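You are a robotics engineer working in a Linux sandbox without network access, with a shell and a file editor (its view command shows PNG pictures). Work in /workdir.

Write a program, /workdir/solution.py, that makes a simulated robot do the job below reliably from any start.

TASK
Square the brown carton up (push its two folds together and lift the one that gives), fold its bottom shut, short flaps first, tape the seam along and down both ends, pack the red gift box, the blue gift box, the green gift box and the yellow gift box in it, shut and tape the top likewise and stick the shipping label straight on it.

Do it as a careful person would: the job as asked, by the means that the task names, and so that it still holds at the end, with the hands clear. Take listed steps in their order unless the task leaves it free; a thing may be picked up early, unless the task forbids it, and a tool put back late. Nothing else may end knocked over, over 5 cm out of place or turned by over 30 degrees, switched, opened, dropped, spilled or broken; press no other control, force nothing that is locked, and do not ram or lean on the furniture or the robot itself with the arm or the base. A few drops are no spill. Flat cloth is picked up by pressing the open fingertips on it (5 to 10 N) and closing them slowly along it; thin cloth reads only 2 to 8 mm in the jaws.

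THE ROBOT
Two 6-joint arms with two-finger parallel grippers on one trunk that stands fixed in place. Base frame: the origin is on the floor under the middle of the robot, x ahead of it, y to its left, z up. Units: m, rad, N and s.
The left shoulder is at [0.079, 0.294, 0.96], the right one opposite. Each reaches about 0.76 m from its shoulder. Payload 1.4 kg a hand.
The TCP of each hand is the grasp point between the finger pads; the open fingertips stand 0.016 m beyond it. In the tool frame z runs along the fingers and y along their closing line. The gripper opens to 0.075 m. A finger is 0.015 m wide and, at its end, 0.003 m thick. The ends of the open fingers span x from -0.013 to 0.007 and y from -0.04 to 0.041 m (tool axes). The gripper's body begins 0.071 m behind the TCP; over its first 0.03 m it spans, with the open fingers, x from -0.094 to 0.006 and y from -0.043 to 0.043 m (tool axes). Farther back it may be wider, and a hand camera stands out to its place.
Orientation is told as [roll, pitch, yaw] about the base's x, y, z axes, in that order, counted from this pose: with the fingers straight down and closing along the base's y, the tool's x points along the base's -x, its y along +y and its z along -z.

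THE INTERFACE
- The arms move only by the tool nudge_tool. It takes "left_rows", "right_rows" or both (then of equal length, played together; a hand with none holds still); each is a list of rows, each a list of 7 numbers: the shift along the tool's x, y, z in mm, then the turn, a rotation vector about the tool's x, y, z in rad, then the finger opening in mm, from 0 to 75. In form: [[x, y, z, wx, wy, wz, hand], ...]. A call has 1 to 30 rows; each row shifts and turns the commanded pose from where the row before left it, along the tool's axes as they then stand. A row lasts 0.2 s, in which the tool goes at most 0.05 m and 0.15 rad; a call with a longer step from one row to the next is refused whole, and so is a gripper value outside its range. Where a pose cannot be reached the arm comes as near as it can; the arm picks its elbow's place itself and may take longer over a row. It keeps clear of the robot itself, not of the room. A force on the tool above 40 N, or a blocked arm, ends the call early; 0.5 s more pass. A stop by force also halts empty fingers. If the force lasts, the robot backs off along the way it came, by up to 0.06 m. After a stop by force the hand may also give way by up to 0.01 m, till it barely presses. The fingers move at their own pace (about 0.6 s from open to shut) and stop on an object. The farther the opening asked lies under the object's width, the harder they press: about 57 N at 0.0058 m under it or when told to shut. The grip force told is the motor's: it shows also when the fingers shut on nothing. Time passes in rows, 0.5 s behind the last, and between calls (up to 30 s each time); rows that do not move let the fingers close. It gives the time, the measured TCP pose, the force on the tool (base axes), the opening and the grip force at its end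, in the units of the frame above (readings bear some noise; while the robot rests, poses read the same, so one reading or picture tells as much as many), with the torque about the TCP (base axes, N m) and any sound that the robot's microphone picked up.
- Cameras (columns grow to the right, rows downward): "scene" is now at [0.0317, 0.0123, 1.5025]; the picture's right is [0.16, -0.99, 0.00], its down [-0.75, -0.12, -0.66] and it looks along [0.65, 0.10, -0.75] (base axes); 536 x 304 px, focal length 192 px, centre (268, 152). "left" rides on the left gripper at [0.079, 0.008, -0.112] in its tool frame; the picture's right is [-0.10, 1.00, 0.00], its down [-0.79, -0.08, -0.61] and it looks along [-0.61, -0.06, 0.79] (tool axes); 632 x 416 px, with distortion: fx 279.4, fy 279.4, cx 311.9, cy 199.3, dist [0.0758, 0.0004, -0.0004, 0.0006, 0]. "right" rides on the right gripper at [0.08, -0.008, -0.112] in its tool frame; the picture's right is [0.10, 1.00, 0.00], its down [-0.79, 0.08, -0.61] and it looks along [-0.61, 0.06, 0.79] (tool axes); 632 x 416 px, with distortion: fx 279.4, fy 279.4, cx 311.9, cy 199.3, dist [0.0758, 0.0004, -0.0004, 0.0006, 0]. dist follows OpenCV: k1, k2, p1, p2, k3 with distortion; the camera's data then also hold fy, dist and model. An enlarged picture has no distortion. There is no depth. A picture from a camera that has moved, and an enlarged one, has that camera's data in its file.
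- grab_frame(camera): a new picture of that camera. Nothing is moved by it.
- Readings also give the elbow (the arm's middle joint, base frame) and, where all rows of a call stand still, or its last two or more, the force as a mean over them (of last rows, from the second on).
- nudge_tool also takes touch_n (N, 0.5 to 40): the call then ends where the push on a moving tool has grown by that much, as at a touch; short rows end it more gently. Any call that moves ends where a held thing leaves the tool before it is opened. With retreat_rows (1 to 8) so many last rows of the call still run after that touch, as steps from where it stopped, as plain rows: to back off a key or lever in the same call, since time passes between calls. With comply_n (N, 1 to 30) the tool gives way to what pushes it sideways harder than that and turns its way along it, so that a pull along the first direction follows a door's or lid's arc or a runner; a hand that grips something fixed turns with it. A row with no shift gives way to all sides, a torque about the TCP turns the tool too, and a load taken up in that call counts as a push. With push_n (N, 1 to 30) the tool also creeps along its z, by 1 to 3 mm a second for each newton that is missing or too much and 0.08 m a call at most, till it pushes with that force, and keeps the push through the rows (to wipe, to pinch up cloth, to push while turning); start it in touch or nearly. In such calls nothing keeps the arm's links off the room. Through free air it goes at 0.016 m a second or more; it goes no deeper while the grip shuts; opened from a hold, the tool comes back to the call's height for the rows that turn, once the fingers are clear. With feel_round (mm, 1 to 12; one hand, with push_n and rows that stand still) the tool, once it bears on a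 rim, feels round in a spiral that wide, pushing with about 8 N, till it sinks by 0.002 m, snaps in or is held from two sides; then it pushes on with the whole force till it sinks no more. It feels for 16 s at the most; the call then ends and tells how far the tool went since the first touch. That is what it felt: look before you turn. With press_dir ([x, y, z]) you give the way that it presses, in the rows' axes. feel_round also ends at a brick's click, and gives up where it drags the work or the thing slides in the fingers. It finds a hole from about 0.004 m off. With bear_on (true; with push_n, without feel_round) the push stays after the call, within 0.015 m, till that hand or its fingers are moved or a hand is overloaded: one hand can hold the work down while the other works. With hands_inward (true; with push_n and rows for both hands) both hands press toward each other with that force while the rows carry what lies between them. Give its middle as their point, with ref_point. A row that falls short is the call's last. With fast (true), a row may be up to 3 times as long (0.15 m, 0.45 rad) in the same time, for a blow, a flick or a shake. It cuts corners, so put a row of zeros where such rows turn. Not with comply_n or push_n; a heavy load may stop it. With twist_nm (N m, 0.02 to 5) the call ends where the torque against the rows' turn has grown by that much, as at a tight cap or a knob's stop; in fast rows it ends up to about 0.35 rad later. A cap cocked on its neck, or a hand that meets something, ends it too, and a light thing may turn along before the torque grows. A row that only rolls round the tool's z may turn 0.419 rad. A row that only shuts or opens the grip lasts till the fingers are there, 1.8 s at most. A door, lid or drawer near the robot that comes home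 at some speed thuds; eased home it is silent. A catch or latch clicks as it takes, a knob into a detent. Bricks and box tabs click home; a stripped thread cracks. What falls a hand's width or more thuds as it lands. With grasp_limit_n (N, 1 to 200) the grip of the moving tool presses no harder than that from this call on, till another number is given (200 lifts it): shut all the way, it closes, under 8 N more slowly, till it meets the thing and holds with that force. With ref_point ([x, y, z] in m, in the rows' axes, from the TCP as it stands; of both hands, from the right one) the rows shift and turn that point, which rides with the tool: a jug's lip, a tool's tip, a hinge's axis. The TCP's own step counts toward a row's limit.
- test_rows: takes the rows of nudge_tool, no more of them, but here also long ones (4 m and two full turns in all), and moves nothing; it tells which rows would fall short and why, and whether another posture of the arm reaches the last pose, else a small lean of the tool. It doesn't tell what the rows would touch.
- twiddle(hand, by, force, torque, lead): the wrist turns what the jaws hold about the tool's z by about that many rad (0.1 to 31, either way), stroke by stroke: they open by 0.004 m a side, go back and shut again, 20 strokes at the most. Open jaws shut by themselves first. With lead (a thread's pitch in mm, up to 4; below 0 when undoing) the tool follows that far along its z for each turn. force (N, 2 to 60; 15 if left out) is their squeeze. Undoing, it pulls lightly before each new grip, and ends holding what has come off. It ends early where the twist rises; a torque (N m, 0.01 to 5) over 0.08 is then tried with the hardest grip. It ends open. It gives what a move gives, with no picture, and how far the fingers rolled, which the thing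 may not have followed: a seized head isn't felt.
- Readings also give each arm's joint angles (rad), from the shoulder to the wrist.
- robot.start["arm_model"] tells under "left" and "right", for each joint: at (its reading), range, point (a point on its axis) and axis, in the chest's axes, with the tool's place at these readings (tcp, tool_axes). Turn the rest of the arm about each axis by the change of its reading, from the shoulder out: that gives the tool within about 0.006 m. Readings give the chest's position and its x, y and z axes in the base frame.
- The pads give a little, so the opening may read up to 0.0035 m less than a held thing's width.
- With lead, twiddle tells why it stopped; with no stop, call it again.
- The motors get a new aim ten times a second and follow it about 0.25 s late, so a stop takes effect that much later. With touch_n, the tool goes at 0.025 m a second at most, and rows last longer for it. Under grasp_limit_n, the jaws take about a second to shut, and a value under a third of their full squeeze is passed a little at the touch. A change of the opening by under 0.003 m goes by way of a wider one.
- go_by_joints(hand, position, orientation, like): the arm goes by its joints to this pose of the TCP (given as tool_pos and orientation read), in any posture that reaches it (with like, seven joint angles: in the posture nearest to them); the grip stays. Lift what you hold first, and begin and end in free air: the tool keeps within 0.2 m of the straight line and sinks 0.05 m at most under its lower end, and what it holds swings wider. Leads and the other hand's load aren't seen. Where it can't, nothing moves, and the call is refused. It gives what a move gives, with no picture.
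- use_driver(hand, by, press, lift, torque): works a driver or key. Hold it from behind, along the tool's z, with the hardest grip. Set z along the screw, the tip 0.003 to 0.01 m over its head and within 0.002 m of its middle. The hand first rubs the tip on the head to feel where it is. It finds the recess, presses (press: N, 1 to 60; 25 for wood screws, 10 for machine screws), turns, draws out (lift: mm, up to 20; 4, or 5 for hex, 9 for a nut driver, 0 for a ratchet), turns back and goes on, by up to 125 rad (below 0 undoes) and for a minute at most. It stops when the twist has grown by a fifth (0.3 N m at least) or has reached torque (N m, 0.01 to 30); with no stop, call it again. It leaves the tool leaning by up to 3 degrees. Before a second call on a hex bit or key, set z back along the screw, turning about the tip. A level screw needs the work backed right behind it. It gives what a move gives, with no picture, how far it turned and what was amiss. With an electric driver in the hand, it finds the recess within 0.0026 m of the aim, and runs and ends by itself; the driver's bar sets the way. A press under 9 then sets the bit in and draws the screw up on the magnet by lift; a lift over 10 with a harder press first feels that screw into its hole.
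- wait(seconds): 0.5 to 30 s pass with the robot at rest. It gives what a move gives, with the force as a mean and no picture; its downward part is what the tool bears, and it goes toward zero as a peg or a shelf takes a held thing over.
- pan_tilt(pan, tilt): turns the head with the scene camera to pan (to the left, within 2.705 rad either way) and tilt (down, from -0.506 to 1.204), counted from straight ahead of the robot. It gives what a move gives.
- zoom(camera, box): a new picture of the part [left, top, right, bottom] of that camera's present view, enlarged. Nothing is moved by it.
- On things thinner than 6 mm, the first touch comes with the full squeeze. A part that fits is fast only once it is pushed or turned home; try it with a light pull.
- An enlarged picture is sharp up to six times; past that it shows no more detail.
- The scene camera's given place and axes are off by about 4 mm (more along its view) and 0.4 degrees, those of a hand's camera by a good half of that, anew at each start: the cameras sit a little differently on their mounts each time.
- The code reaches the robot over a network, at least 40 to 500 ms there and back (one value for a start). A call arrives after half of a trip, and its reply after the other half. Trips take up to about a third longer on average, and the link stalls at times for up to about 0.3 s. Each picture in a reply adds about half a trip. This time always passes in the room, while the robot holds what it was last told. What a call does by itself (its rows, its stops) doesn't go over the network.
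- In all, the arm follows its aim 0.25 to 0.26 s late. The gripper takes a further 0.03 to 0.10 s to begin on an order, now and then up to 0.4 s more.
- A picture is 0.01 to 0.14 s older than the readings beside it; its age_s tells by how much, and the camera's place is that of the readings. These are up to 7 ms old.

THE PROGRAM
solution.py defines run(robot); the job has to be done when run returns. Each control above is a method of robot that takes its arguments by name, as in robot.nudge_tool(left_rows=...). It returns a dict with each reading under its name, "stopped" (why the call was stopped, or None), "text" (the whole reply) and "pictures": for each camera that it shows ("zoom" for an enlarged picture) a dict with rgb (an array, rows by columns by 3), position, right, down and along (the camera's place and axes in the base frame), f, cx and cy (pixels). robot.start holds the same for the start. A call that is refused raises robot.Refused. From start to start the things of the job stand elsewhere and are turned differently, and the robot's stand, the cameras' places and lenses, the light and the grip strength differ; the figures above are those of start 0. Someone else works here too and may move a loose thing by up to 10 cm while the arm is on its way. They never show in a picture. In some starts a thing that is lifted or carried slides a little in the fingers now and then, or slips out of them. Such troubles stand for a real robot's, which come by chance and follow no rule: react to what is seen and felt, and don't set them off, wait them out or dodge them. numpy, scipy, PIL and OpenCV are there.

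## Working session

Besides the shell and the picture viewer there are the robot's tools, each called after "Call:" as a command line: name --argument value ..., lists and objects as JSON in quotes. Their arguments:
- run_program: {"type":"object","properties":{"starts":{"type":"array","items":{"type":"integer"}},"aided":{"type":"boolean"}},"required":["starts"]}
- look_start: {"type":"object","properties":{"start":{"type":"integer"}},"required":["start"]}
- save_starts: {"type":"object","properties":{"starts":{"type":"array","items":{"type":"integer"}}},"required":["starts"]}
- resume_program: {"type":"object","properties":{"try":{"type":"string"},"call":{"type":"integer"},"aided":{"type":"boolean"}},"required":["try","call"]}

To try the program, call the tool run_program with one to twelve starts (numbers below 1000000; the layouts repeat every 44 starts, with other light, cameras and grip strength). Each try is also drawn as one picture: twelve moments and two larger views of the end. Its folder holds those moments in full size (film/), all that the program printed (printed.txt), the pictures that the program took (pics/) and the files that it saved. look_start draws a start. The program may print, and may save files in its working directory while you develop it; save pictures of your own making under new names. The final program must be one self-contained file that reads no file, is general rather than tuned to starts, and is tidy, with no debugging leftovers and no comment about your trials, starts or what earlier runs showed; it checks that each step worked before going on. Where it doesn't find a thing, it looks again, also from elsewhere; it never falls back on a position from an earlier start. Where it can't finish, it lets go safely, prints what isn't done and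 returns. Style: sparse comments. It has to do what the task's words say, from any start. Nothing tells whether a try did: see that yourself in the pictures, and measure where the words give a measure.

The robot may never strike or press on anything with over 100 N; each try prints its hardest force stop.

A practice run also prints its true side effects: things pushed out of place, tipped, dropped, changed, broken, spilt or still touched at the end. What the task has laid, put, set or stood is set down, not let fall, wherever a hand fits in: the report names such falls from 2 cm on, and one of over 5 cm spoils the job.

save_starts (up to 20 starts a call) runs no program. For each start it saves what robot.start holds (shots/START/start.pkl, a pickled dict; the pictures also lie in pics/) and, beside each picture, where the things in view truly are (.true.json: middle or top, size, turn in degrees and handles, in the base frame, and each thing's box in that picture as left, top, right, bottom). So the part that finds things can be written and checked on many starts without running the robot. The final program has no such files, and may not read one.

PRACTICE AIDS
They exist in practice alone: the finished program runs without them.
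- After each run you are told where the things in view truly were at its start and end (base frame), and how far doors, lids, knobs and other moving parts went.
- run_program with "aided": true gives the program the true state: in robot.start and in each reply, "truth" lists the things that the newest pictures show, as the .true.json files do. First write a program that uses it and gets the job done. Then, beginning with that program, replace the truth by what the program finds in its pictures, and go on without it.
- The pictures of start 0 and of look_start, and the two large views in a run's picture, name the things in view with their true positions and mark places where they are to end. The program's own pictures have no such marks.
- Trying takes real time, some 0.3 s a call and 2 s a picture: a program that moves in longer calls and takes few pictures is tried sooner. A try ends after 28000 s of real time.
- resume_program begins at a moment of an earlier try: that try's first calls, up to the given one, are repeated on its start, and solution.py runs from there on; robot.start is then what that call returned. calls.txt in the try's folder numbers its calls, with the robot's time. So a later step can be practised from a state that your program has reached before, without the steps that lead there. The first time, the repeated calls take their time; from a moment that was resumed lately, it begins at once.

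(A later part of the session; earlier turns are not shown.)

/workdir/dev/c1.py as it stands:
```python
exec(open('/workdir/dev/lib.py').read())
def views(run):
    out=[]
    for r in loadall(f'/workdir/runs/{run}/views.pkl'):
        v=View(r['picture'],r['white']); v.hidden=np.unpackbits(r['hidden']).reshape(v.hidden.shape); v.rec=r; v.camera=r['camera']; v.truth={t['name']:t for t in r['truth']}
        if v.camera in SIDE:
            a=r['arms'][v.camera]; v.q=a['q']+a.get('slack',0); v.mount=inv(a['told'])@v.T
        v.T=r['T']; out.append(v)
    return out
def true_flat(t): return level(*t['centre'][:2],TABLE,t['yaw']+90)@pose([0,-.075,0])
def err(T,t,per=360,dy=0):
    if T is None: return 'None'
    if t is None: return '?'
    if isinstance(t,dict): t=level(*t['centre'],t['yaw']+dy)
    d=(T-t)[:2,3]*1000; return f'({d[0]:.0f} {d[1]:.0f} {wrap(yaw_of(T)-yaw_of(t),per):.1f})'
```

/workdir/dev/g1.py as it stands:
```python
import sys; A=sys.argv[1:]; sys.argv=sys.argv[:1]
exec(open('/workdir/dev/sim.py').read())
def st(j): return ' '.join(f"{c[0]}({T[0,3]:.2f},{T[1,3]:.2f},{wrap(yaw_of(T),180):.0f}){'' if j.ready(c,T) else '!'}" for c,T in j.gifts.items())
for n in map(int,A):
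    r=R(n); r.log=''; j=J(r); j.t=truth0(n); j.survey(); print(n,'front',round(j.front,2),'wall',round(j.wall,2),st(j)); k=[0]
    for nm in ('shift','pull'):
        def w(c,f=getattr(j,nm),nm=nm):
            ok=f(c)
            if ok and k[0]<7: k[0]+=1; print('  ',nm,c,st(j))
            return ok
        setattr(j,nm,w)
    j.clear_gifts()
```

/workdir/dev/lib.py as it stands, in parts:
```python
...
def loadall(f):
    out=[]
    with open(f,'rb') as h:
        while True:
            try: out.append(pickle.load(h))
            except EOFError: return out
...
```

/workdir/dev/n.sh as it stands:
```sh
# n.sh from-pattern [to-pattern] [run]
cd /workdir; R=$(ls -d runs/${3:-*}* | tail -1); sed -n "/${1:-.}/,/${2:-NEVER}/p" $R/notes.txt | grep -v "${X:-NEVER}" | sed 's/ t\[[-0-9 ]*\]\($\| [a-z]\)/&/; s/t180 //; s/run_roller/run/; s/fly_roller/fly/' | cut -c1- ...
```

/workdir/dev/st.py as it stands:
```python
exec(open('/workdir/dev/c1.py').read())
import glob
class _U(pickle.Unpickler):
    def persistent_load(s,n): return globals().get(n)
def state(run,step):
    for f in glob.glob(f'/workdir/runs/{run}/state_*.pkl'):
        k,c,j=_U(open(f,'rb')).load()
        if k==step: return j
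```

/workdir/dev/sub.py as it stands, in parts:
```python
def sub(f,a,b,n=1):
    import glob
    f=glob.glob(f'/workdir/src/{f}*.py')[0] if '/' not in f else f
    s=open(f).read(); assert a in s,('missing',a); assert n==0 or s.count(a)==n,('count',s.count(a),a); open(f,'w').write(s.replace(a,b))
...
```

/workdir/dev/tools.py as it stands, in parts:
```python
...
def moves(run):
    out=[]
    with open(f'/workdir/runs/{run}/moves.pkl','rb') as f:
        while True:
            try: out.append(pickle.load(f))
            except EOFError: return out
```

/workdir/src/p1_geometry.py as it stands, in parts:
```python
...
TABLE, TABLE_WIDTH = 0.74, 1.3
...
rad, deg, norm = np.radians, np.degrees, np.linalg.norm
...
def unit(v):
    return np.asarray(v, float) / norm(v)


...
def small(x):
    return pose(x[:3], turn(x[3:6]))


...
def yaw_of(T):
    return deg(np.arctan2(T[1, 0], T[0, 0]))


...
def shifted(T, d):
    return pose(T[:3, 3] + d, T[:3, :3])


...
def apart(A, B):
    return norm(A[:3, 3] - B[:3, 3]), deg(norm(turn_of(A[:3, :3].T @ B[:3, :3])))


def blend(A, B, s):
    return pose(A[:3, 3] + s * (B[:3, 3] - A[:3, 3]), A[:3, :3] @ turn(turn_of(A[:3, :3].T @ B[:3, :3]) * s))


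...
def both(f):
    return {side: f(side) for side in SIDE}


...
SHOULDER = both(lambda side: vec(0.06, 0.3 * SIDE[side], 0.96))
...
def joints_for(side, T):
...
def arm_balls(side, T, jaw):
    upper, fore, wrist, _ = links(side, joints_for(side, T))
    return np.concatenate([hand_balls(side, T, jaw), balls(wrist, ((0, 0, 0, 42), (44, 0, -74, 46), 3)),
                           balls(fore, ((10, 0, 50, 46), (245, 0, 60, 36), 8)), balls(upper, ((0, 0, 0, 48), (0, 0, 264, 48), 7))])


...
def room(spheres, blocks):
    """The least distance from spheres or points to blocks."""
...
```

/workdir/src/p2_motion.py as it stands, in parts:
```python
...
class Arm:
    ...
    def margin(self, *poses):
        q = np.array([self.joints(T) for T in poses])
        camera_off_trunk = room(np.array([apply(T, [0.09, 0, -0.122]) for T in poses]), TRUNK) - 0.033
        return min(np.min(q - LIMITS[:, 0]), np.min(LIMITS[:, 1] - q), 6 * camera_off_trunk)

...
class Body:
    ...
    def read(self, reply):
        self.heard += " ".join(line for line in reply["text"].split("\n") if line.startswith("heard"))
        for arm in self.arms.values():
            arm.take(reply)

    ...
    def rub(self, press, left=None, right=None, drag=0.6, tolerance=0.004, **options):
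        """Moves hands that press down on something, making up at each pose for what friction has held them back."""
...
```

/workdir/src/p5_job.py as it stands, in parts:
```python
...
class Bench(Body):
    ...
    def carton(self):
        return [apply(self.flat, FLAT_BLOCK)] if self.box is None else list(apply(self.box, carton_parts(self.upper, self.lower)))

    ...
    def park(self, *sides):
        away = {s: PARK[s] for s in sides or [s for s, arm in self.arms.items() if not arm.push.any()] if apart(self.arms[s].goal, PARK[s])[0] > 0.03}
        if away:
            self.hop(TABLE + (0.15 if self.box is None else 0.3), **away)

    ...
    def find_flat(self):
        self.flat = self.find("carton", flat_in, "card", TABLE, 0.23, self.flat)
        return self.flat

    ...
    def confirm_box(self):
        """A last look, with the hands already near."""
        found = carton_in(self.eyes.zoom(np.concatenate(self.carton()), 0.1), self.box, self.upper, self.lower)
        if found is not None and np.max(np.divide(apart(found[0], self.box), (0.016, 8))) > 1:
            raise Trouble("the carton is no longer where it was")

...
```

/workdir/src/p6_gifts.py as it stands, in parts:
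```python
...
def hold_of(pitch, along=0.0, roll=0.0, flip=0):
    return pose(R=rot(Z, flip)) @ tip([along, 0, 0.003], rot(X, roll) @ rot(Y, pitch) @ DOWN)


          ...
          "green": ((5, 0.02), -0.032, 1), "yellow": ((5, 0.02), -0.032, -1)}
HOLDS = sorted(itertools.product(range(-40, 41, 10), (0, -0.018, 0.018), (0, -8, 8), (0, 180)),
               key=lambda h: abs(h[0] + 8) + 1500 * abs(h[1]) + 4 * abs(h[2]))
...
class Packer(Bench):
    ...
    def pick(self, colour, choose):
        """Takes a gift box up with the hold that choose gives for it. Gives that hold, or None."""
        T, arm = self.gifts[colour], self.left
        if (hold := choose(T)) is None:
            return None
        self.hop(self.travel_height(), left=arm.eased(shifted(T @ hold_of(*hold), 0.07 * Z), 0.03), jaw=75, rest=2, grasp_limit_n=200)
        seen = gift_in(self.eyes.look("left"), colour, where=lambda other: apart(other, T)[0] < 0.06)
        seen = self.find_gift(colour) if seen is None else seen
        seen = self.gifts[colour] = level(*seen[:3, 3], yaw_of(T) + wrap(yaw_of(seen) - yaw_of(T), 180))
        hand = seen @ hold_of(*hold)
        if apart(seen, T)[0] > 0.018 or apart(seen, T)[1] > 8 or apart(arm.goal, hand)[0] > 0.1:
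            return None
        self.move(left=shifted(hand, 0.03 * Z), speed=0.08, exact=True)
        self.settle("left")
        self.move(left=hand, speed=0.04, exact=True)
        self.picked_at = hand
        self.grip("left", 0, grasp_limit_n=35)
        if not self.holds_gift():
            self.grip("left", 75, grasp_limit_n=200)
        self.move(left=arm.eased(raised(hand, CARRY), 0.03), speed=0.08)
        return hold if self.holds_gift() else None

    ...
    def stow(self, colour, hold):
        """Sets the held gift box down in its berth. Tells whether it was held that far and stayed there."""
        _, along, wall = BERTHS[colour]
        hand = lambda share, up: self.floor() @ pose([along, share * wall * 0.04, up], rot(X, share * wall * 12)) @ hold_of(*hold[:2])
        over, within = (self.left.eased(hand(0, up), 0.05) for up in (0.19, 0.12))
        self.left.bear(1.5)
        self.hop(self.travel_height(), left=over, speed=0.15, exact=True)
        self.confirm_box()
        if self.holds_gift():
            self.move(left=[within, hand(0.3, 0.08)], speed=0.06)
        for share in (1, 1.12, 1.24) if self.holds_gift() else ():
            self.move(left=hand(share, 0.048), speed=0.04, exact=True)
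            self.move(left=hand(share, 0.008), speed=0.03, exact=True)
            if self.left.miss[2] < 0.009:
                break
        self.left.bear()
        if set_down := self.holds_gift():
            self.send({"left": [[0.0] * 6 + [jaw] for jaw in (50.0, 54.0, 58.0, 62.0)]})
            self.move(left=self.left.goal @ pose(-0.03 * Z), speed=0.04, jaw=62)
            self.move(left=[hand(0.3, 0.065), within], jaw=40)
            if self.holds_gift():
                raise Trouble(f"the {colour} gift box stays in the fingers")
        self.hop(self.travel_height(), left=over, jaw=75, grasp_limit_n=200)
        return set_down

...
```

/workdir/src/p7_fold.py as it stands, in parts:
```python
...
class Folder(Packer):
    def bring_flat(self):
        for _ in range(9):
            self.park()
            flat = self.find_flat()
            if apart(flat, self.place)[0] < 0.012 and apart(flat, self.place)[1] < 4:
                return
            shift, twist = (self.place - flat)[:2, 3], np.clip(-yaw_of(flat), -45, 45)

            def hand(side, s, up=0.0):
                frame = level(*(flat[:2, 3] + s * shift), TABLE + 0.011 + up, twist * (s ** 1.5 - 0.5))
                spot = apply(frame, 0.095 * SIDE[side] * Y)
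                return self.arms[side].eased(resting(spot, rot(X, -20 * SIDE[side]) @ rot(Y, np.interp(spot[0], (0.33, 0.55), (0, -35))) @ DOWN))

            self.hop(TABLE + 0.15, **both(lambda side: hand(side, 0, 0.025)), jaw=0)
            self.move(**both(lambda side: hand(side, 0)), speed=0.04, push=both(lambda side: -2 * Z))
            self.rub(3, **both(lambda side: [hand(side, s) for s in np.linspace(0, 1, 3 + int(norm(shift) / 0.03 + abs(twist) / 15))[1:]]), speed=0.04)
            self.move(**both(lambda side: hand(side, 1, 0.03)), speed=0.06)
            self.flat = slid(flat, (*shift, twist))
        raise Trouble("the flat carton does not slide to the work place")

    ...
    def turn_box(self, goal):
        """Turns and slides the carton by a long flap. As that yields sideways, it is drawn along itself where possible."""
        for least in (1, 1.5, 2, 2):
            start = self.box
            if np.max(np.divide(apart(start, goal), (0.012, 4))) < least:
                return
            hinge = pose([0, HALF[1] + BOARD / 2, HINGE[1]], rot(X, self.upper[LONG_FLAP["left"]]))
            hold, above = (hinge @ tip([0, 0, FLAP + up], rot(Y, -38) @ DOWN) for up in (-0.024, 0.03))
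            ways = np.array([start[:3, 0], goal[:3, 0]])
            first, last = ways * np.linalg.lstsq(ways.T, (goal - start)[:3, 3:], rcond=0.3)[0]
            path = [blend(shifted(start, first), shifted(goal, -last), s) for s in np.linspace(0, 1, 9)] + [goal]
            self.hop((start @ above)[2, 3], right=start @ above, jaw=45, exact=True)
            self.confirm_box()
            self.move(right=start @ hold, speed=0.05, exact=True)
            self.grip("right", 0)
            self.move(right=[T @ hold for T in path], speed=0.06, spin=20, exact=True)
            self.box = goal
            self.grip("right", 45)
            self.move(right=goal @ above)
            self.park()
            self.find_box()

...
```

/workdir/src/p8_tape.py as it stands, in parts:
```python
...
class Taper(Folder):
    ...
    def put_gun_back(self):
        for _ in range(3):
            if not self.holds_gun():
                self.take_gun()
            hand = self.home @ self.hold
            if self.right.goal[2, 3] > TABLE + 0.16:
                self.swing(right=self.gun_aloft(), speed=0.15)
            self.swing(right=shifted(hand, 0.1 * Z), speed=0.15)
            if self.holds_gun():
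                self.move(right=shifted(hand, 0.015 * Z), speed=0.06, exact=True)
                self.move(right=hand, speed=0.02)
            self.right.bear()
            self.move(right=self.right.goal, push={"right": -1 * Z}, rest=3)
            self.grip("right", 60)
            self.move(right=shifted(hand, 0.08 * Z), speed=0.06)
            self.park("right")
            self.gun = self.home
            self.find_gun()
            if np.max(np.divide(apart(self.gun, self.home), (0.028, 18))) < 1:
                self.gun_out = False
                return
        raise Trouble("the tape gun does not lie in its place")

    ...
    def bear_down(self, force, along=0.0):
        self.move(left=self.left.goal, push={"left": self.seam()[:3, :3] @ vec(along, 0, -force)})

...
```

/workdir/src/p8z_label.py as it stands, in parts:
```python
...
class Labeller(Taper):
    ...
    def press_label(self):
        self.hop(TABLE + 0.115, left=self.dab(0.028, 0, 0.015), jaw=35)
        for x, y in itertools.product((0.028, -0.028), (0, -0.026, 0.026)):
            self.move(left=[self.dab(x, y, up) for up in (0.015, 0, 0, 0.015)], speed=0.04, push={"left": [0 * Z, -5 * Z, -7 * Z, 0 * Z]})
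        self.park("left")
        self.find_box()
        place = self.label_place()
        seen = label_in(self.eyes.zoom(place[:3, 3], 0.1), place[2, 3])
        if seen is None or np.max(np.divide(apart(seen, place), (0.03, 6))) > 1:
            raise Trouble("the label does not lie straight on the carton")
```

```bash
cd /workdir; python3 - <<'E'
exec(open('/workdir/dev/st.py').read())
j=state('051_start13',1); T=j.gifts['red']
for flip in (0,180):
  for roll in (-16,-8,0,8,16):
    o=[]
    for pitch in range(-40,41,20):
        hand=T@hold_of(pitch,0,roll,flip)
        m=j.left.margin(hand, shifted(hand, 0.05 * Z + 0.01 * unit(hand[:3, 3] - SHOULDER["left"])))
        S=arm_balls('left',hand,75)
        o.append(f"{pitch}: m{m:.2f} z{(min(S[:,2]-S[:,3])-TABLE)*1000:.0f} l{room(S,j.leaflet)*1000:.0f} c{room(S,j.carton())*1000:.0f}")
    print(flip,roll,' | '.join(o))
E
for n in 0 1 2 3 4 5 6 7 8 9; do python3 dev/g1.py $n | head -1 & python3 dev/g1.py 1$n | head -1; wait; done 2>/dev/null
```

```text
0 -16 -40: m0.45 z4 l50 c-7 | -20: m0.54 z6 l48 c2 | 0: m0.42 z8 l44 c11 | 20: m-0.21 z6 l13 c18 | 40: m-0.21 z3 l-21 c20
0 -8 -40: m-0.21 z9 l47 c-0 | -20: m-0.18 z11 l45 c9 | 0: m-0.21 z13 l35 c14 | 20: m-0.21 z11 l6 c18 | 40: m-0.21 z8 l-26 c20
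0 0 -40: m-0.21 z15 l44 c6 | -20: m-0.21 z17 l42 c11 | 0: m-0.21 z19 l25 c17 | 20: m-0.21 z17 l-2 c18 | 40: m-0.21 z14 l-30 c20
0 8 -40: m-0.21 z9 l41 c9 | -20: m-0.21 z11 l39 c15 | 0: m-0.21 z13 l15 c18 | 20: m-0.21 z11 l-10 c19 | 40: m-0.23 z8 l-34 c21
0 16 -40: m-0.22 z4 l39 c14 | -20: m-0.21 z6 l29 c17 | 0: m-0.21 z8 l6 c19 | 20: m-0.25 z6 l-18 c21 | 40: m-0.33 z3 l-41 c23
180 -16 -40: m-0.35 z4 l-41 c23 | -20: m-0.26 z6 l-12 c21 | 0: m-0.21 z8 l23 c18 | 20: m-0.21 z6 l37 c11 | 40: m-0.21 z3 l39 c-8
180 -8 -40: m-0.25 z9 l-36 c21 | -20: m-0.21 z11 l-2 c19 | 0: m-0.21 z13 l37 c13 | 20: m-0.21 z11 l39 c6 | 40: m-0.21 z8 l41 c-5
180 0 -40: m-0.21 z15 l-31 c20 | -20: m-0.21 z17 l7 c15 | 0: m-0.21 z19 l40 c9 | 20: m-0.21 z17 l42 c1 | 40: m-0.21 z14 l44 c-11
180 8 -40: m-0.21 z9 l-26 c18 | -20: m-0.21 z11 l16 c12 | 0: m-0.21 z13 l43 c5 | 20: m-0.21 z11 l45 c-5 | 40: m-0.21 z8 l47 c-15
180 16 -40: m-0.21 z4 l-22 c16 | -20: m0.29 z6 l24 c8 | 0: m0.42 z8 l47 c-1 | 20: m0.46 z6 l49 c-10 | 40: m0.12 z3 l51 c-21
10 front 0.25 wall 0.59 r(0.64,0.00,-26)! b(0.42,0.47,-90) g(0.50,0.34,-84) y(0.41,0.24,36)!
0 front 0.27 wall 0.5 r(0.43,0.24,-18)! b(0.44,0.38,-4) g(0.57,0.19,-1)! y(0.54,0.31,86)
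1 front 0.29 wall 0.53 r(0.64,0.08,-28)! b(0.43,0.31,43) g(0.36,0.19,76)! y(0.49,0.16,-16)!
11 front 0.14 wall 0.69 r(0.34,0.48,67) b(0.20,0.50,65)! g(0.36,0.36,28)! y(0.52,0.31,-1)!
2 front 0.15 wall 0.59 r(0.54,0.10,21)! b(0.54,0.27,-79)! g(0.30,0.26,10)! y(0.41,0.47,-33)
12 front 0.23 wall 0.51 r(0.60,0.29,85) b(0.41,0.39,-29) g(0.58,0.14,-85)! y(0.45,0.24,-77)!
13 front 0.19 wall 0.49 r(0.50,-0.05,45)! b(0.36,0.35,-88) g(0.25,0.15,-88)! y(0.40,0.22,16)!
3 front 0.35 wall 0.53 r(0.39,0.35,20) b(0.49,0.35,-79) g(0.70,0.08,46)! y(0.57,0.18,54)!
14 front 0.2 wall 0.51 r(0.25,0.20,-65)! b(0.26,0.39,-44) g(0.40,0.29,-29) y(0.54,0.32,-16)!
4 front 0.23 wall 0.49 r(0.44,0.11,-82)! b(0.41,0.01,24)! g(0.42,0.34,-65) y(0.59,0.10,54)!
15 front 0.28 wall 0.49 r(0.33,0.20,-17)! b(0.35,0.33,53) g(0.67,0.03,48)! y(0.51,0.36,48)!
5 front 0.27 wall 0.51 r(0.50,0.18,-88)! b(0.66,0.09,55)! g(0.61,0.22,11)! y(0.43,0.39,21)
16 front 0.25 wall 0.63 r(0.62,0.30,4)! b(0.34,0.30,-9)! g(0.50,0.22,76)! y(0.52,0.39,-12)!
6 front 0.31 wall 0.49 r(0.70,0.24,8)! b(0.52,0.25,-83)! g(0.40,0.28,-61) y(0.70,0.12,24)!
7 front 0.23 wall 0.58 r(0.34,0.18,80)! b(0.48,0.23,15)! g(0.33,0.37,-15) y(0.60,0.26,-13)!
17 front 0.18 wall 0.49 r(0.57,0.16,23)! b(0.45,0.22,-84)! g(0.33,0.24,-76)! y(0.43,0.06,-64)!
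8 front 0.23 wall 0.6 r(0.44,0.29,29)! b(0.62,0.24,-63)! g(0.40,0.48,39) y(0.53,0.37,88)
18 front 0.29 wall 0.49 r(0.57,0.37,59) b(0.40,0.24,-57)! g(0.68,0.07,35)! y(0.51,0.12,54)!
19 front 0.23 wall 0.64 r(0.38,0.36,-10) b(0.42,0.52,4) g(0.58,0.30,57) y(0.56,0.47,-81)
9 front 0.23 wall 0.55 r(0.44,0.25,-16)! b(0.36,0.35,-15) g(0.62,0.22,84)! y(0.53,0.43,-15)!
```

```bash
cd /workdir; cat dev/sub.py; python3 - <<'E'
exec(open('dev/sub.py').read())
sub('p6_gifts',"(0, -8, 8), (0, 180)),","(0, -8, 8, -15, 15), (0, 180)),")
sub('p7_fold',"""        for _ in range(9):
            self.park()
            flat = self.find_flat()
            if apart(flat, self.place)[0] < 0.012 and apart(flat, self.place)[1] < 4:
                return""","""        for slack in np.linspace(0.9, 1.9, 9):
            self.park()
            flat = self.find_flat()
            if within(flat, self.place, 0.012 * slack, 4 * slack):
                return""")
sub('p7_fold',"""            self.rub(3, **both(lambda side: [hand(side, s) for s in np.linspace(0, 1, 3 + int(norm(shift) / 0.03 + abs(twist) / 15))[1:]]), speed=0.04)""",
"""            shares = np.linspace(0, 1, 3 + int(norm(shift) / 0.03 + abs(twist) / 15))[1:]
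            self.rub(3, **both(lambda side: [shifted(hand(side, s), self.arms[side].miss * [1, 1, 0]) for s in shares]), speed=0.04)""")
sub('p1_geometry',"""def blend(A, B, s):""","""def within(A, B, distance, degrees):
    return bool(np.all(np.less(apart(A, B), (distance, degrees))))


def blend(A, B, s):""")
sub('p7_fold',"if np.max(np.divide(apart(start, goal), (0.012, 4))) < least:","if within(start, goal, 0.012 * slack, 4 * slack):")
sub('p7_fold',"for least in (1, 1.5, 2, 2):","for slack in (1, 1.5, 2, 2):")
sub('p5_job',"np.max(np.divide(apart(found[0], self.box), (0.016, 8))) > 1","not within(found[0], self.box, 0.016, 8)")
sub('p8_tape',"np.max(np.divide(apart(self.gun, self.home), (0.028, 18))) < 1","within(self.gun, self.home, 0.028, 18)")
sub('p8z_label',"np.max(np.divide(apart(seen, place), (0.03, 6))) > 1","not within(seen, place, 0.03, 6)")
sub('p6_gifts',"if apart(seen, T)[0] > 0.018 or apart(seen, T)[1] > 8 or","if not within(seen, T, 0.018, 8) or")
sub('p6_gifts',"over, within = ","over, between = ")
sub('p6_gifts',"left=[within, hand","left=[between, hand")
sub('p6_gifts',"0.065), within]","0.065), between]")
E
grep -n "within" src/*.py | cut -c1-140; grep -n "> " runs/051_start5/notes.txt | head -20
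```

```text
def sub(f,a,b,n=1):
    import glob
    f=glob.glob(f'/workdir/src/{f}*.py')[0] if '/' not in f else f
    s=open(f).read(); assert a in s,('missing',a); assert n==0 or s.count(a)==n,('count',s.count(a),a); open(f,'w').write(s.replace(a,b))
def between(f,a,b,new):
    import glob
    f=glob.glob(f'/workdir/src/{f}*.py')[0] if '/' not in f else f
    s=open(f).read(); i=s.index(a); j=s.index(b,i+1) if b else len(s); open(f,'w').write(s[:i]+new+s[j:])
src/p1_geometry.py:104:def within(A, B, distance, degrees):
src/p5_job.py:76:        if found is not None and not within(found[0], self.box, 0.016, 8):
src/p6_gifts.py:63:        if not within(seen, T, 0.018, 8) or apart(arm.goal, hand)[0] > 0.1:
src/p7_fold.py:16:            if within(flat, self.place, 0.012 * slack, 4 * slack):
src/p7_fold.py:148:            if within(start, goal, 0.012 * slack, 4 * slack):
src/p8_tape.py:74:            if within(self.gun, self.home, 0.028, 18):
src/p8z_label.py:83:        if seen is None or not within(seen, place, 0.03, 6):
172:   > stopped in row 2 (left hand): the arm was blocked (hand on something outside); the commanded pose is now the measured one
183:   > right hand out of reach, approached as far as the arm can: row 1 (row 1: the arm can't take that pose from this posture; short by 0.0 m and 0.07 rad)
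255:   > right hand out of reach, approached as far as the arm can: row 1 (row 1: the arm can't take that pose from this posture; short by 0.0 m and 0.052 rad)
430:   > right hand out of reach, approached as far as the arm can: row 1 (row 1: the arm can't take that pose from this posture; short by 0.0 m and 0.052 rad)
460:   > right hand out of reach, approached as far as the arm can: row 1 (row 1: the arm can't take that pose from this posture; short by 0.0 m and 0.07 rad)
476:   > stopped in row 2 (right hand): the held thing left the tool; the commanded pose is now the measured one
```

```bash
cd /workdir; W=150 bash dev/n.sh "== 18" "GAVE" 051_start5 | grep -v "found\|park\|take_gun:14[23][0-7]\|put_gun" | sed 's/ w[89][0-9] b\[[^]]*\]//' | head -50
```

```text
== 18 tape the top @483 1151s
 #491 take_gun:1438 r(673 -555 866) e(-0 -0 -3) F(-0 -0 -6) w22 B(410 8 787) y21 t0 t[90 - 90 90]
 #493 tape_seam:1578 r(548 53 875) e(-0 -4 -7) F(1 0 -4) w22 B(410 8 787) y21 t0 t[90 - 90 90]
   hold (-39 -18 -25) 21
 #496 fly:1528 (-143 4 -40) p74 d(0 0) T(-136 7 -42) B(410 7 787) y21 t0 t[90 90 90 90]
 #497 bear_down:1531 l(403 3 842) e(-0 -0 -1) F(-1 -1 12) w75 B(410 7 787) y21 t0 t[90 90 90 90]
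 #498 run:1514 (-126 1 -45) p76 d(0 0) T(-125 7 -47) B(409 7 787) y22 t0 t[90 90 90 90] rip
 #499 run:1514 (-124 -1 -22) p76 d(2 -0) T(-126 3 -22) B(409 7 787) y21 t0 t[90 90 90 90] snap, rip, rip
FAILED tape the top Trouble('the tape has parted early') tape_seam:1580 tape_far_end:1538 need_tape:1524
 #501 fly:1528 (-136 4 79) p47 d(0 0) T(-135 9 79) B(409 7 787) y21 t0 t[90 90 90 90] snap
 #502 withdraw:1706 l(415 -4 855) e(11 -8 13) F(0 -0 4) w75 B(409 7 787) y21 t0 t[89 89 80 76]
 #503 withdraw:1709 l(381 14 889) e(-1 1 -1) F(2 -2 -1) w75 B(409 7 787) y21 t0 t[89 89 53 53]
   > right hand out of reach, approached as far as the arm can: row 1 (row 1: the arm can't take that pose from this posture; short by 0.0 m and 0.052
   box True (407 5 788) 20 c92 (90 90 90 90) |  t[- - 53 -]
 #516 hold_shut:1374 l(394 6 905) e(-8 3 -7) F(-2 3 -1) w75 B(409 7 787) y21 t0 t[89 89 53 53]
 #517 hold_shut:1375 l(400 6 857) e(-2 3 14) F(-8 10 26) w74 B(424 -10 787) y18 t0 t[89 89 54 72]
 #525 take_gun:1438 r(673 -549 865) e(-0 0 -4) F(0 0 -6) w22 B(425 -11 787) y18 t0 t[89 - 54 72]
 #527 tape_seam:1578 r(549 53 875) e(1 -4 -8) F(2 -0 -4) w22 B(425 -11 787) y18 t0 t[89 - 54 72]
   hold (-40 -18 -24) 21
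 #530 fly:1528 (-137 1 -43) p75 d(0 0) T(-130 4 -45) B(425 -12 787) y18 t0 t[89 89 54 72]
 #531 bear_down:1531 l(402 6 857) e(-1 3 14) F(-8 8 24) w75 B(425 -12 787) y18 t0 t[89 89 54 72]
 #532 run:1514 (-123 -0 -43) p76 d(0 0) T(-125 -0 -44) B(425 -12 787) y18 t0 t[89 89 54 72] rip, snap, rip
FAILED tape the top Trouble('the tape has parted early') tape_seam:1580 tape_far_end:1538 need_tape:1524
 #534 fly:1528 (-136 1 81) p46 d(0 0) T(-137 4 83) B(425 -12 787) y18 t0 t[89 89 54 72] snap
 #535 withdraw:1706 l(402 4 862) e(0 -3 5) F(-3 3 10) w75 B(425 -12 787) y18 t0 t[89 89 54 72]
 #536 withdraw:1709 l(378 16 903) e(-2 1 -2) F(1 -1 -2) w75 B(425 -12 787) y18 t0 t[89 89 52 53]
   > right hand out of reach, approached as far as the arm can: row 1 (row 1: the arm can't take that pose from this posture; short by 0.0 m and 0.07 
   box True (424 -14 788) 17 c92 (90 90 90 90) | 
 #549 hold_shut:1374 l(413 -15 906) e(-5 1 -6) F(-3 2 -0) w75 B(425 -12 787) y18 t0 t[89 89 52 53]
 #550 hold_shut:1375 l(416 -17 843) e(-3 -1 0) F(-0 -0 12) w75 B(425 -12 787) y18 t0 t[90 90 90 90]
 #559 take_gun:1438 r(680 -553 882) e(4 -3 13) F(-0 -0 -2) w22 B(425 -12 787) y18 t0 t[90 - 90 90]
   > stopped in row 2 (right hand): the held thing left the tool; the commanded pose is now the measured one
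 #562 tape_seam:1578 r(681 -552 908) e(1 1 2) F(-1 0 -2) w0 B(425 -12 787) y18 t0 t[90 - 88 87]
 #564 tape_seam:1578 r(577 40 911) e(10 11 28) F(0 -1 -0) w0 B(425 -12 787) y18 t0 t[90 - 90 89]
FAILED tape the top Trouble('the tape gun has slipped out of the fingers') tape_seam:1579 sg:1877 see_gun:1474 need_gun:1413
 #566 withdraw:1706 l(429 -29 856) e(9 -9 12) F(-0 0 4) w75 B(425 -12 787) y18 t0 t[89 89 80 71]
 #567 withdraw:1706 r(485 26 1071) e(0 0 -0) F(1 -0 1) w15 B(425 -12 787) y18 t0 t[89 89 80 71]
 #568 withdraw:1709 l(402 -10 891) e(3 0 -2) F(2 -1 -1) w75 B(425 -12 787) y18 t0 t[89 89 53 53]
```

```bash
cd /workdir; sed -n '164,190p;250,258p' runs/051_start5/notes.txt | sed 's/ t180 w[89][0-9]//' | cut -c1-150; python3 - <<'E'
exec(open('/workdir/dev/st.py').read())
M=list(loadall('runs/051_start5/moves.pkl'))
for m in M:
    if 503<m['call']<513:
        a=m['arms']['right']; print(m['call'],m['by'],'q',a['q'],'cmd',joints_for('right',a['command']),len(m['rows'].get('right',[])))
j=state('051_start5',18); print(j.home[:3,3],yaw_of(j.home),j.right.offset)
E
grep -n "^50[4-9]\|^51[0-2]" runs/051_start5/calls.txt | cut -c1-200
```

```text
 #210 take_gun:1432 r(486 -547 747) e(-8 1 -2) F(-2 1 1) w60 B(411 -7 861) y15 b[90 - 90 90] t[0 - 2 0]
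 #211 take_gun:1433 r(490 -550 748) e(-4 -2 -1) F(1 -1 0) w60 B(411 -7 861) y15 b[90 - 90 90] t[0 - 2 0]
 #212 take_gun:1433 r(491 -550 748) e(-4 -2 -1) F(-1 1 1) w60 B(411 -7 861) y15 b[90 - 90 90] t[0 - 2 0]
 #213 take_gun:1434 r(491 -551 748) e(-4 -2 -1) F(-2 1 0) w22 B(411 -7 861) y15 b[90 - 90 90] t[0 - 2 0]
 #214 take_gun:1438 r(680 -550 866) e(1 -4 -3) F(-0 -0 -6) w22 B(411 -7 861) y15 b[90 - 90 90] t[0 - 2 0]
 #216 tape_seam:1578 r(556 30 950) e(2 -4 -6) F(4 -1 -3) w22 B(411 -7 861) y15 b[90 - 90 90] t[0 - 2 0]
   hold (-41 -17 -25) 23
 #219 fly_roller:1528 (-135 5 -46) p73 d(0 0) T(-131 0 -48) B(411 -8 861) y16 b[90 90 90 90] t[- - 2 -]
   > stopped in row 2 (left hand): the arm was blocked (hand on something outside); the commanded pose is now the measured one
FAILED tape the bottom Trouble('a move was stopped (stopped in row 2 (left hand): the arm was blocked (hand on something outside); the commanded pose 
 #224 fly_roller:1528 (-150 5 79) p47 d(0 0) T(-149 4 77) B(411 -8 861) y16 b[89 89 77 63]
 #225 withdraw:1706 l(421 -29 934) e(1 -1 1) F(-2 1 2) w75 B(411 -8 861) y16 b[89 89 77 61]
 #226 withdraw:1709 l(399 -15 977) e(1 1 -3) F(0 0 -2) w75 B(411 -8 861) y16 b[89 89 53 53]
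 #227 park:875 l(346 361 1166) e(0 1 2) F(-0 -2 -4) w75 B(411 -8 861) y16 b[89 89 53 53]
 #228 put_gun_back:1455 r(566 -406 995) e(-2 -1 -5) F(-0 0 -3) w22 B(411 -9 861) y15 b[- 89 53 53]
 #229 put_gun_back:1456 r(666 -553 859) e(-1 -0 -10) F(-4 2 -5) w22  b[- - 53 -]
 #230 put_gun_back:1458 r(666 -550 783) e(-0 3 -1) F(-2 0 -4) w22  b[- - 53 -]
 #231 put_gun_back:1459 r(672 -554 780) e(5 -1 11) F(-0 -0 1) w22  b[- - 53 -]
 #232 put_gun_back:1461 r(488 -554 748) e(6 -2 4) F(-1 -0 4) w22  b[- - 53 -]
   > right hand out of reach, approached as far as the arm can: row 1 (row 1: the arm can't take that pose from this posture; short by 0.0 m and 0.07 
 #234 put_gun_back:1462 r(488 -553 748) e(0 0 0) F(0 -1 0) w60  b[- - 53 -]
 #235 put_gun_back:1463 r(483 -553 821) e(1 -1 -3) F(0 0 -2) w60  b[- - 53 -]
 #236 park:875 r(347 -360 1163) e(1 0 -1) F(1 -1 2) w60 B(411 -9 861) y15 b[- 89 53 53]
   found tape gun (516 -531 769) 10
   box True (410 -11 861) 17 c88 (90 90 90 90) | B(411 -9 861) y15 b[- 89 53 53]
 #239 hold_shut:1374 l(403 -10 980) e(-2 2 -7) F(-1 2 -0) w75 B(411 -9 861) y16 b[89 89 53 53]
 #240 hold_shut:1375 l(406 -14 917) e(1 -2 1) F(-1 -0 11) w75 B(411 -9 861) y16 b[90 90 90 90]
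 #307 put_gun_back:1455 r(567 -405 993) e(-1 -0 -7) F(-3 2 -7) w22 B(398 -14 861) y17 b[- 90 90 90]
 #308 put_gun_back:1456 r(664 -551 858) e(-3 2 -11) F(-4 4 -4) w22  b[- - 90 -]
 #309 put_gun_back:1458 r(666 -550 781) e(-1 2 -3) F(0 0 -4) w22  b[- - 90 -]
 #310 put_gun_back:1459 r(671 -554 778) e(4 -1 9) F(-0 -1 3) w22  b[- - 90 -]
 #311 put_gun_back:1461 r(487 -555 748) e(4 -0 6) F(2 -2 10) w22  b[- - 90 -]
   > right hand out of reach, approached as far as the arm can: row 1 (row 1: the arm can't take that pose from this posture; short by 0.0 m and 0.052
 #313 put_gun_back:1462 r(487 -555 748) e(0 0 0) F(-0 0 0) w60  b[- - 90 -]
 #314 put_gun_back:1463 r(485 -554 820) e(2 0 -3) F(0 1 -1) w60  b[- - 90 -]
 #315 park:875 r(345 -361 1164) e(0 -1 -1) F(0 -2 3) w60 B(398 -14 861) y17 b[- 90 90 90]
504 park:875 q [0.3632 0.4712 1.5467 0.2572 0.373  1.6346] cmd [0.3644 0.4394 1.5247 0.1968 0.3271 1.6042] 0
505 put_gun_back:1455 q [-0.3646  0.066   1.7028  1.0365  1.3858 -0.5092] cmd [-0.3726  0.0664  1.6658  1.0167  1.3852 -0.5444] 20
506 put_gun_back:1456 q [-0.5973  0.7476  1.2939  0.8057  1.3325 -0.7502] cmd [-0.6017  0.7585  1.2342  0.7867  1.2816 -0.77  ] 9
507 put_gun_back:1458 q [-0.5994  0.8611  1.4345  0.5526  1.3251 -0.7605] cmd [-0.5969  0.8408  1.4021  0.5302  1.3001 -0.7568] 11
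508 put_gun_back:1459 q [-0.5987  0.8799  1.4366  0.5068  1.3211 -0.7613] cmd [-0.5979  0.9088  1.4377  0.4648  1.2995 -0.7587] 4
509 put_gun_back:1461 q [-0.5981  0.8834  1.4364  0.504   1.322  -0.761 ] cmd [-0.5979  0.9327  1.4517  0.4975  1.3259 -0.7613] 4
511 put_gun_back:1462 q [-0.5978  0.8799  1.4371  0.5039  1.3208 -0.7598] cmd [-0.5978  0.88    1.4369  0.5039  1.3208 -0.7598] 3
512 put_gun_back:1463 q [-0.5948  0.7672  1.3174  0.7527  1.3246 -0.758 ] cmd [-0.5917  0.7311  1.298   0.7792  1.3405 -0.7528] 7
[ 0.5188 -0.5279  0.769 ] 10.161573682904443 [0.0065 0.0047 0.0251 0.0275 0.007  0.0268]
504:504 1201.2 s nudge_tool
505:505 1206.1 s nudge_tool
506:506 1208.8 s nudge_tool
507:507 1211.9 s nudge_tool
508:508 1213.6 s nudge_tool
509:509 1215.2 s nudge_tool
510:510 1217.3 s nudge_tool
511:511 1218.4 s go_by_joints
512:512 1220.6 s nudge_tool
```

```bash
cd /workdir; cat > dev/k10.py <<'E'
exec(open('/workdir/dev/st.py').read())
import collections
D=collections.defaultdict(list)
for d in sorted(glob.glob(f'runs/{sys.argv[1]}_start*')):
    M=list(loadall(d+'/moves.pkl'))
    for i,m in enumerate(M):
        for s in m['rows']:
            a=m['arms'][s]; p,r=apart(a['command'],a['told']); dq=abs(joints_for(s,a['command'])-a['q']).max()
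            D[m['by'],s].append((p*1000,r,dq,d.split('start')[1],m['call']))
for k,v in sorted(D.items(),key=lambda kv:-max(x[0] for x in kv[1]))[:22]:
    A=np.array([x[:3] for x in v]); print(k,len(v),'mm med %.0f max %.0f | deg med %.1f max %.1f | dq %.3f'%(np.median(A[:,0]),A[:,0].max(),np.median(A[:,1]),A[:,1].max(),A[:,2].max()),max(v)[3:])
E
python3 dev/k10.py 051; python3 - <<'E'
exec(open('/workdir/dev/st.py').read())
M=list(loadall('runs/051_start5/moves.pkl'))
for i,m in enumerate(M):
    if m['by'].startswith('bear_down') and m['call']<260:
        a0=M[i-1]['arms']['left']; C=a0['command']
        o=[f"{apart(C,a0['told'])[0]*1000:.0f}"]
        for r in m['rows']['left']: C=C@small(np.r_[np.array(r[:3])/1000,r[3:6]]); o.append(f"{apart(C,a0['told'])[0]*1000:.0f}/{apart(C,a0['told'])[1]:.1f} step{norm(r[:3]):.1f}")
        print(m['call'],o,(C-a0['told'])[:3,3],'moved',(m['arms']['left']['told']-a0['told'])[:3,3])
E
grep -h "blocked" runs/0[34]*/notes.txt | wc -l; grep -l "blocked" runs/0*/notes.txt
```

```text
('bear_down:1531', 'left') 91 mm med 88 max 109 | deg med 16.5 max 19.4 | dq 0.219 ('17', 624)
('hold_shut:1375', 'left') 44 mm med 82 max 99 | deg med 14.6 max 16.4 | dq 0.169 ('17', 611)
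('raise_fold:1187', 'right') 14 mm med 89 max 98 | deg med 18.3 max 21.2 | dq 0.329 ('16', 177)
('roll:1252', 'left') 36 mm med 52 max 76 | deg med 11.9 max 14.4 | dq 0.171 ('13', 269)
('raise_fold:1189', 'right') 38 mm med 22 max 74 | deg med 2.6 max 12.5 | dq 0.218 ('16', 159)
('fold_long_flap:1343', 'right') 23 mm med 65 max 68 | deg med 8.5 max 10.1 | dq 0.134 ('16', 537)
('roll:1252', 'right') 36 mm med 49 max 67 | deg med 11.7 max 14.7 | dq 0.175 ('16', 192)
('run_roller:1514', 'right') 498 mm med 22 max 62 | deg med 9.6 max 19.8 | dq 0.296 ('13', 211)
('fold_long_flap:1343', 'left') 23 mm med 55 max 61 | deg med 10.9 max 12.2 | dq 0.117 ('0', 177)
('tape_top:1558', 'left') 16 mm med 56 max 59 | deg med 9.1 max 10.0 | dq 0.083 ('7', 260)
('roll:1253', 'right') 36 mm med 45 max 59 | deg med 9.8 max 12.3 | dq 0.209 ('16', 395)
('fold_long_flaps:1384', 'right') 23 mm med 52 max 55 | deg med 7.9 max 8.5 | dq 0.105 ('16', 545)
('raise_fold:1187', 'left') 14 mm med 43 max 55 | deg med 5.6 max 9.0 | dq 0.137 ('2', 147)
('fold_long_flap:1345', 'right') 46 mm med 41 max 54 | deg med 5.9 max 8.1 | dq 0.104 ('16', 538)
('take_gun:1438', 'right') 48 mm med 39 max 54 | deg med 6.0 max 7.5 | dq 0.074 ('0', 433)
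('raise_fold:1189', 'left') 38 mm med 42 max 51 | deg med 5.9 max 9.1 | dq 0.150 ('17', 161)
('fly_roller:1528', 'right') 139 mm med 31 max 48 | deg med 6.9 max 8.4 | dq 0.150 ('18', 541)
('raise_fold:1183', 'left') 14 mm med 43 max 48 | deg med 6.0 max 7.8 | dq 0.126 ('13', 119)
('put_gun_back:1461', 'right') 45 mm med 25 max 47 | deg med 3.0 max 5.7 | dq 0.107 ('16', 385)
('roll:1253', 'left') 36 mm med 40 max 47 | deg med 9.3 max 10.5 | dq 0.181 ('7', 164)
('roll:1254', 'right') 36 mm med 29 max 46 | deg med 6.2 max 8.1 | dq 0.137 ('16', 396)
('lay_label:1660', 'left') 2 mm med 41 max 44 | deg med 5.0 max 5.3 | dq 0.065 ('7', 541)
258 ['83', '89/16.3 step8.0', '95/17.5 step8.0'] [-0.0418  0.0505 -0.0692] moved [ 0.0018  0.0029 -0.0008]
1
runs/010_start2/notes.txt
runs/011_start2/notes.txt
runs/026_start2/notes.txt
runs/038_start1/notes.txt
runs/051_start5/notes.txt
```

```bash
cd /workdir; for r in 010_start2 011_start2 026_start2 038_start1; do grep -A1 "blocked" runs/$r/notes.txt | cut -c1-150; done; python3 - <<'E'
exec(open('/workdir/dev/st.py').read())
out=[]
for d in sorted(glob.glob('runs/051_start*'))+['runs/038_start1','runs/026_start2']:
    M=list(loadall(d+'/moves.pkl'))
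    for i,m in enumerate(M[1:],1):
      for s in m['rows']:
        a0=M[i-1]['arms'][s]; a=m['arms'][s]; R=np.array(m['rows'][s])
        l0=apart(a0['command'],a0['told'])[0]*1000; l1=apart(a['command'],a['told'])[0]*1000
        out.append((round(l1-l0),round(l0),round(l1),len(R),round(norm(R[:,:3],axis=1).max(),1),round(apart(a['told'],a0['told'])[0]*1000,1),m['by'],d[5:],m['call']))
for o in sorted([o for o in out if o[6].startswith('bear')])[::-1][:14]: print(o)
print()
for o in sorted([o for o in out if o[5]<6 and not o[6].startswith('bear')])[::-1][:10]: print(o)
j=state('051_start5',7); M=list(loadall('runs/051_start5/moves.pkl')); m=[m for m in M if m['call']==219][0]
j.left.__dict__.update(m['arms']['left']); print(apart(j.left.command,j.left.told))
j.send=lambda rows,**k: print(np.array(rows['left'])) or True
j.bear_down(13,-2.5); print(apart(j.left.command,j.left.told))
E
```

```text
   > stopped in row 3 (right hand): the arm was blocked (hand on something outside); the commanded pose is now the measured one
## 80 bw 178, lw 2, rw 2
   > stopped in row 4 (left hand): the arm was blocked (hand on something outside); the commanded pose is now the measured one
## 35 bw 178, in [0.319, 0.09, 0.819] y-90, lw 2, rw 2
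--
   > stopped in row 4 (left hand): the arm was blocked (hand on something outside); the commanded pose is now the measured one
## 35 bw 178, in [0.319, 0.091, 0.819] y-90, lw 2, rw 2
--
   > stopped in row 6 (left hand): the arm was blocked (hand on something outside); the commanded pose is now the measured one
## 30 bw 177, in [0.32, 0.092, 0.818] y-90, lw 3, rw 3
   > stopped in row 10 (left hand): the arm was blocked; the commanded pose is now the measured one
## both bbf 11, btf 5, fbf 20, lbf 84, lw 89, rbf 80, rtf 0
   > stopped in row 2 (left hand): the arm was blocked (hand on something outside); the commanded pose is now the measured one
 #232 480s after:1401 l(366 -52 924) e(0 0 0) F(0 0 3) w75 B(416 -13 861) y25 t180 w92 b[- 90 85 76] t[- -0 2 -]Traceback (most recent call last):
  File "<stdin>", line 4, in <module>
  File "<string>", line 11, in loadall
FileNotFoundError: [Errno 2] No such file or directory: 'runs/026_start2/moves.pkl'
```

```bash
cd /workdir; cat > dev/k11.py <<'E'
exec(open('/workdir/dev/st.py').read())
out=[]
for d in sorted(glob.glob('runs/051_start*'))+['runs/038_start1']:
    M=list(loadall(d+'/moves.pkl'))
    for i,m in enumerate(M[1:],1):
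      for s in m['rows']:
        a0=M[i-1]['arms'][s]; a=m['arms'][s]; R=np.array(m['rows'][s])
        l0=apart(a0['command'],a0['told'])[0]*1000; l1=apart(a['command'],a['told'])[0]*1000
        out.append((round(l1-l0),round(l0),round(l1),len(R),float(round(norm(R[:,:3],axis=1).max(),1)),float(round(apart(a['told'],a0['told'])[0]*1000,1)),m['by'],d[5:],m['call']))
        if '038' in d and m['call'] in (231,232): print(out[-1],R[:3])
for o in sorted([o for o in out if o[6].startswith('bear')])[::-1][:8]: print(o)
print()
for o in sorted([o for o in out if o[5]<6 and not o[6].startswith('bear')])[::-1][:8]: print(o)
j=state('051_start5',7); M=list(loadall('runs/051_start5/moves.pkl')); m=[m for m in M if m['call']==219][0]
j.left.__dict__.update(m['arms']['left']); print(apart(j.left.command,j.left.told))
j.send=lambda rows,**k: print(np.array(rows['left'])) or True
j.bear_down(13,-2.5); print(apart(j.left.command,j.left.told))
E
python3 dev/k11.py; sed -n 218,224p runs/051_start5/calls.txt
```

```text
(33, 58, 91, 2, 19.0, 1.9, 'bear_down:1531', '051_start7', 504)
(32, 54, 86, 2, 18.6, 1.8, 'bear_down:1531', '051_start2', 508)
(31, 59, 90, 2, 18.7, 3.5, 'bear_down:1531', '051_start11', 271)
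(31, 59, 90, 2, 18.6, 3.7, 'bear_down:1531', '051_start8', 246)
(31, 55, 86, 2, 18.0, 3.0, 'bear_down:1531', '051_start13', 242)
(30, 60, 89, 2, 18.0, 2.8, 'bear_down:1531', '051_start7', 268)
(30, 59, 89, 2, 18.2, 2.7, 'bear_down:1531', '051_start17', 357)
(30, 58, 88, 2, 18.3, 2.9, 'bear_down:1531', '051_start18', 296)

(67, 24, 91, 6, 12.5, 4.6, 'raise_fold:1187', '051_start2', 147)
(59, 31, 89, 6, 12.7, 5.2, 'raise_fold:1187', '051_start4', 140)
(58, 32, 90, 6, 12.1, 5.4, 'raise_fold:1187', '051_start17', 158)
(57, 32, 89, 6, 11.2, 5.6, 'raise_fold:1187', '051_start18', 157)
(56, 26, 82, 6, 10.7, 5.3, 'raise_fold:1187', '051_start11', 150)
(55, 32, 87, 6, 10.4, 4.7, 'raise_fold:1187', '051_start7', 148)
(51, 6, 58, 6, 16.4, 4.8, 'roll:1252', '051_start18', 323)
(49, 18, 67, 6, 17.0, 5.4, 'roll:1252', '051_start16', 192)
(np.float64(0.08301396459872923), np.float64(15.81313807404149))
[[ 5.2264  5.8316  1.974  -0.0219  0.0174  0.0024 75.    ]
 [ 5.2344  5.7515  1.9998 -0.0217  0.0175  0.0026 75.    ]]
(np.float64(0.0957714049610714), np.float64(18.27127931139942))
218 510.3 s grab_frame
219 514.3 s nudge_tool
220 516.1 s nudge_tool
221 517.1 s go_by_joints
222 518.2 s go_by_joints
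223 518.5 s zoom
224 524.5 s nudge_tool
```

```bash
cd /workdir; cat dev/k6.py; python3 - <<'E'
exec(open('/workdir/dev/st.py').read())
for d in sorted(glob.glob('runs/051_start*')):
    M=list(loadall(d+'/moves.pkl')); o=[]
    for i,m in enumerate(M[1:],1):
        if m['by'].startswith('hold_shut') and m['arms']['left']['push'].any() or m['by'].startswith('bear') and m['arms']['left']['push'][2]==-13 and m['arms']['left']['jaw']==75:
            a=m['arms']['left']; dq=joints_for('left',a['command'])-a['q']
            if m['by'][0]=='b' or d.endswith('t5'): print(d[14:],m['call'],m['by'][:4],np.round(dq,3),np.round(apart(a['command'],a['told']),3),np.round(a['q'],2)) if len(o)<2 else 0; o.append(1)
E
```

```text
# k6.py run call... : clearance of the hands to the true carton parts and to each other
import sys; A=sys.argv[1:]
exec(open('/workdir/dev/c1.py').read())
src=open('/workdir/dev/debug.py').read(); exec(src[src.index('def true_box'):src.index('class Spy')])
M=loadall(f'/workdir/runs/{A[0]}/moves.pkl')
for m in M:
    if str(m['call']) not in A[1:]: continue
    B=true_box(m['truth']); T={t['name'].replace('brown carton ',''):t for t in m['truth']}
    ang=lambda e:vec(*[T.get(f'{n} {e} flap',{'now':0})['now'] for n in ('right','front','left','back')])
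    P=apply(B,carton_parts(ang('top'),ang('bottom'))); S={}
    for s in SIDE:
        a=Arm.__new__(Arm); a.__dict__.update(m['arms'][s]); S[s]=hand_balls(s,a.at,a.width)
        d=np.array([[room(b[None],[p]) for p in P] for b in S[s]])
        o=[f'b{i}/p{d[i].argmin()}:{d[i].min()*1000:.0f}' for i in np.argsort(d.min(1))[:6] if d[i].min()<.008]
        if o: print(m['call'],s,'tilt',round(deg(np.arccos(-a.at[2,2]))),*o)
    g=gap(S['left'],S['right'])
    if g<.02: print('  hands',round(g*1000))
0 201 bear [-0.008  0.072  0.068  0.183 -0.002 -0.008] [ 0.099 18.599] [0.82 0.24 2.01 0.05 1.87 0.26]
0 438 bear [-0.012  0.075  0.058  0.176 -0.009 -0.011] [ 0.097 17.911] [ 0.8   0.38  2.18 -0.23  1.91  0.31]
11 237 bear [-0.022  0.081  0.063  0.175 -0.007 -0.022] [ 0.099 18.642] [0.86 0.13 2.12 0.   1.86 0.24]
11 476 bear [-0.025  0.091  0.044  0.167 -0.017 -0.03 ] [ 0.095 17.848] [ 0.85  0.28  2.28 -0.29  1.9   0.28]
13 208 bear [-0.005  0.08   0.056  0.17   0.002 -0.005] [ 0.092 17.61 ] [0.86 0.15 2.09 0.06 1.88 0.24]
16 332 bear [-0.003  0.06   0.073  0.167 -0.004 -0.009] [ 0.092 17.345] [0.89 0.21 2.04 0.12 1.91 0.35]
16 572 bear [-0.001  0.058  0.066  0.177  0.002 -0.002] [ 0.094 17.25 ] [ 0.78  0.36  2.2  -0.21  1.86  0.28]
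17 244 bear [-0.015  0.081  0.061  0.175  0.008 -0.004] [ 0.098 18.274] [0.81 0.15 2.1  0.02 1.8  0.29]
17 323 bear [-0.011  0.09   0.054  0.157 -0.011 -0.007] [ 0.092 17.375] [0.86 0.12 2.13 0.05 1.86 0.34]
18 542 bear [-0.001  0.121  0.062  0.114 -0.003 -0.025] [ 0.102 17.513] [ 0.83  0.27  2.22 -0.21  1.89  0.35]
18 580 bear [-0.004  0.124  0.054  0.142  0.009 -0.031] [ 0.108 18.883] [ 0.82  0.32  2.17 -0.24  1.83  0.29]
2 233 bear [-0.013  0.077  0.057  0.174  0.011 -0.01 ] [ 0.094 17.809] [0.8  0.2  2.05 0.05 1.78 0.2 ]
2 474 bear [-0.021  0.07   0.047  0.189 -0.004 -0.012] [ 0.094 17.704] [ 0.81  0.34  2.23 -0.26  1.85  0.25]
3 691 bear [-0.01   0.083  0.025  0.175 -0.056  0.028] [ 0.083 16.023] [ 0.84  0.29  2.29 -0.25  1.98  0.35]
4 509 bear [-0.008  0.092  0.043  0.122 -0.004  0.015] [ 0.083 14.507] [ 0.79  0.33  2.21 -0.15  1.84  0.24]
5 201 hold [-0.001  0.068  0.052  0.146 -0.008  0.005] [ 0.082 15.187] [0.78 0.25 2.   0.1  1.77 0.17]
5 240 hold [-0.001  0.063  0.066  0.123 -0.014  0.007] [ 0.082 14.435] [0.77 0.25 1.99 0.12 1.77 0.18]
7 234 bear [-0.011  0.079  0.059  0.183  0.008 -0.003] [ 0.097 18.446] [0.82 0.21 2.04 0.04 1.84 0.18]
8 534 bear [-0.011  0.079  0.048  0.192  0.012 -0.012] [ 0.099 18.525] [ 0.84  0.37  2.17 -0.28  1.82  0.18]
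```

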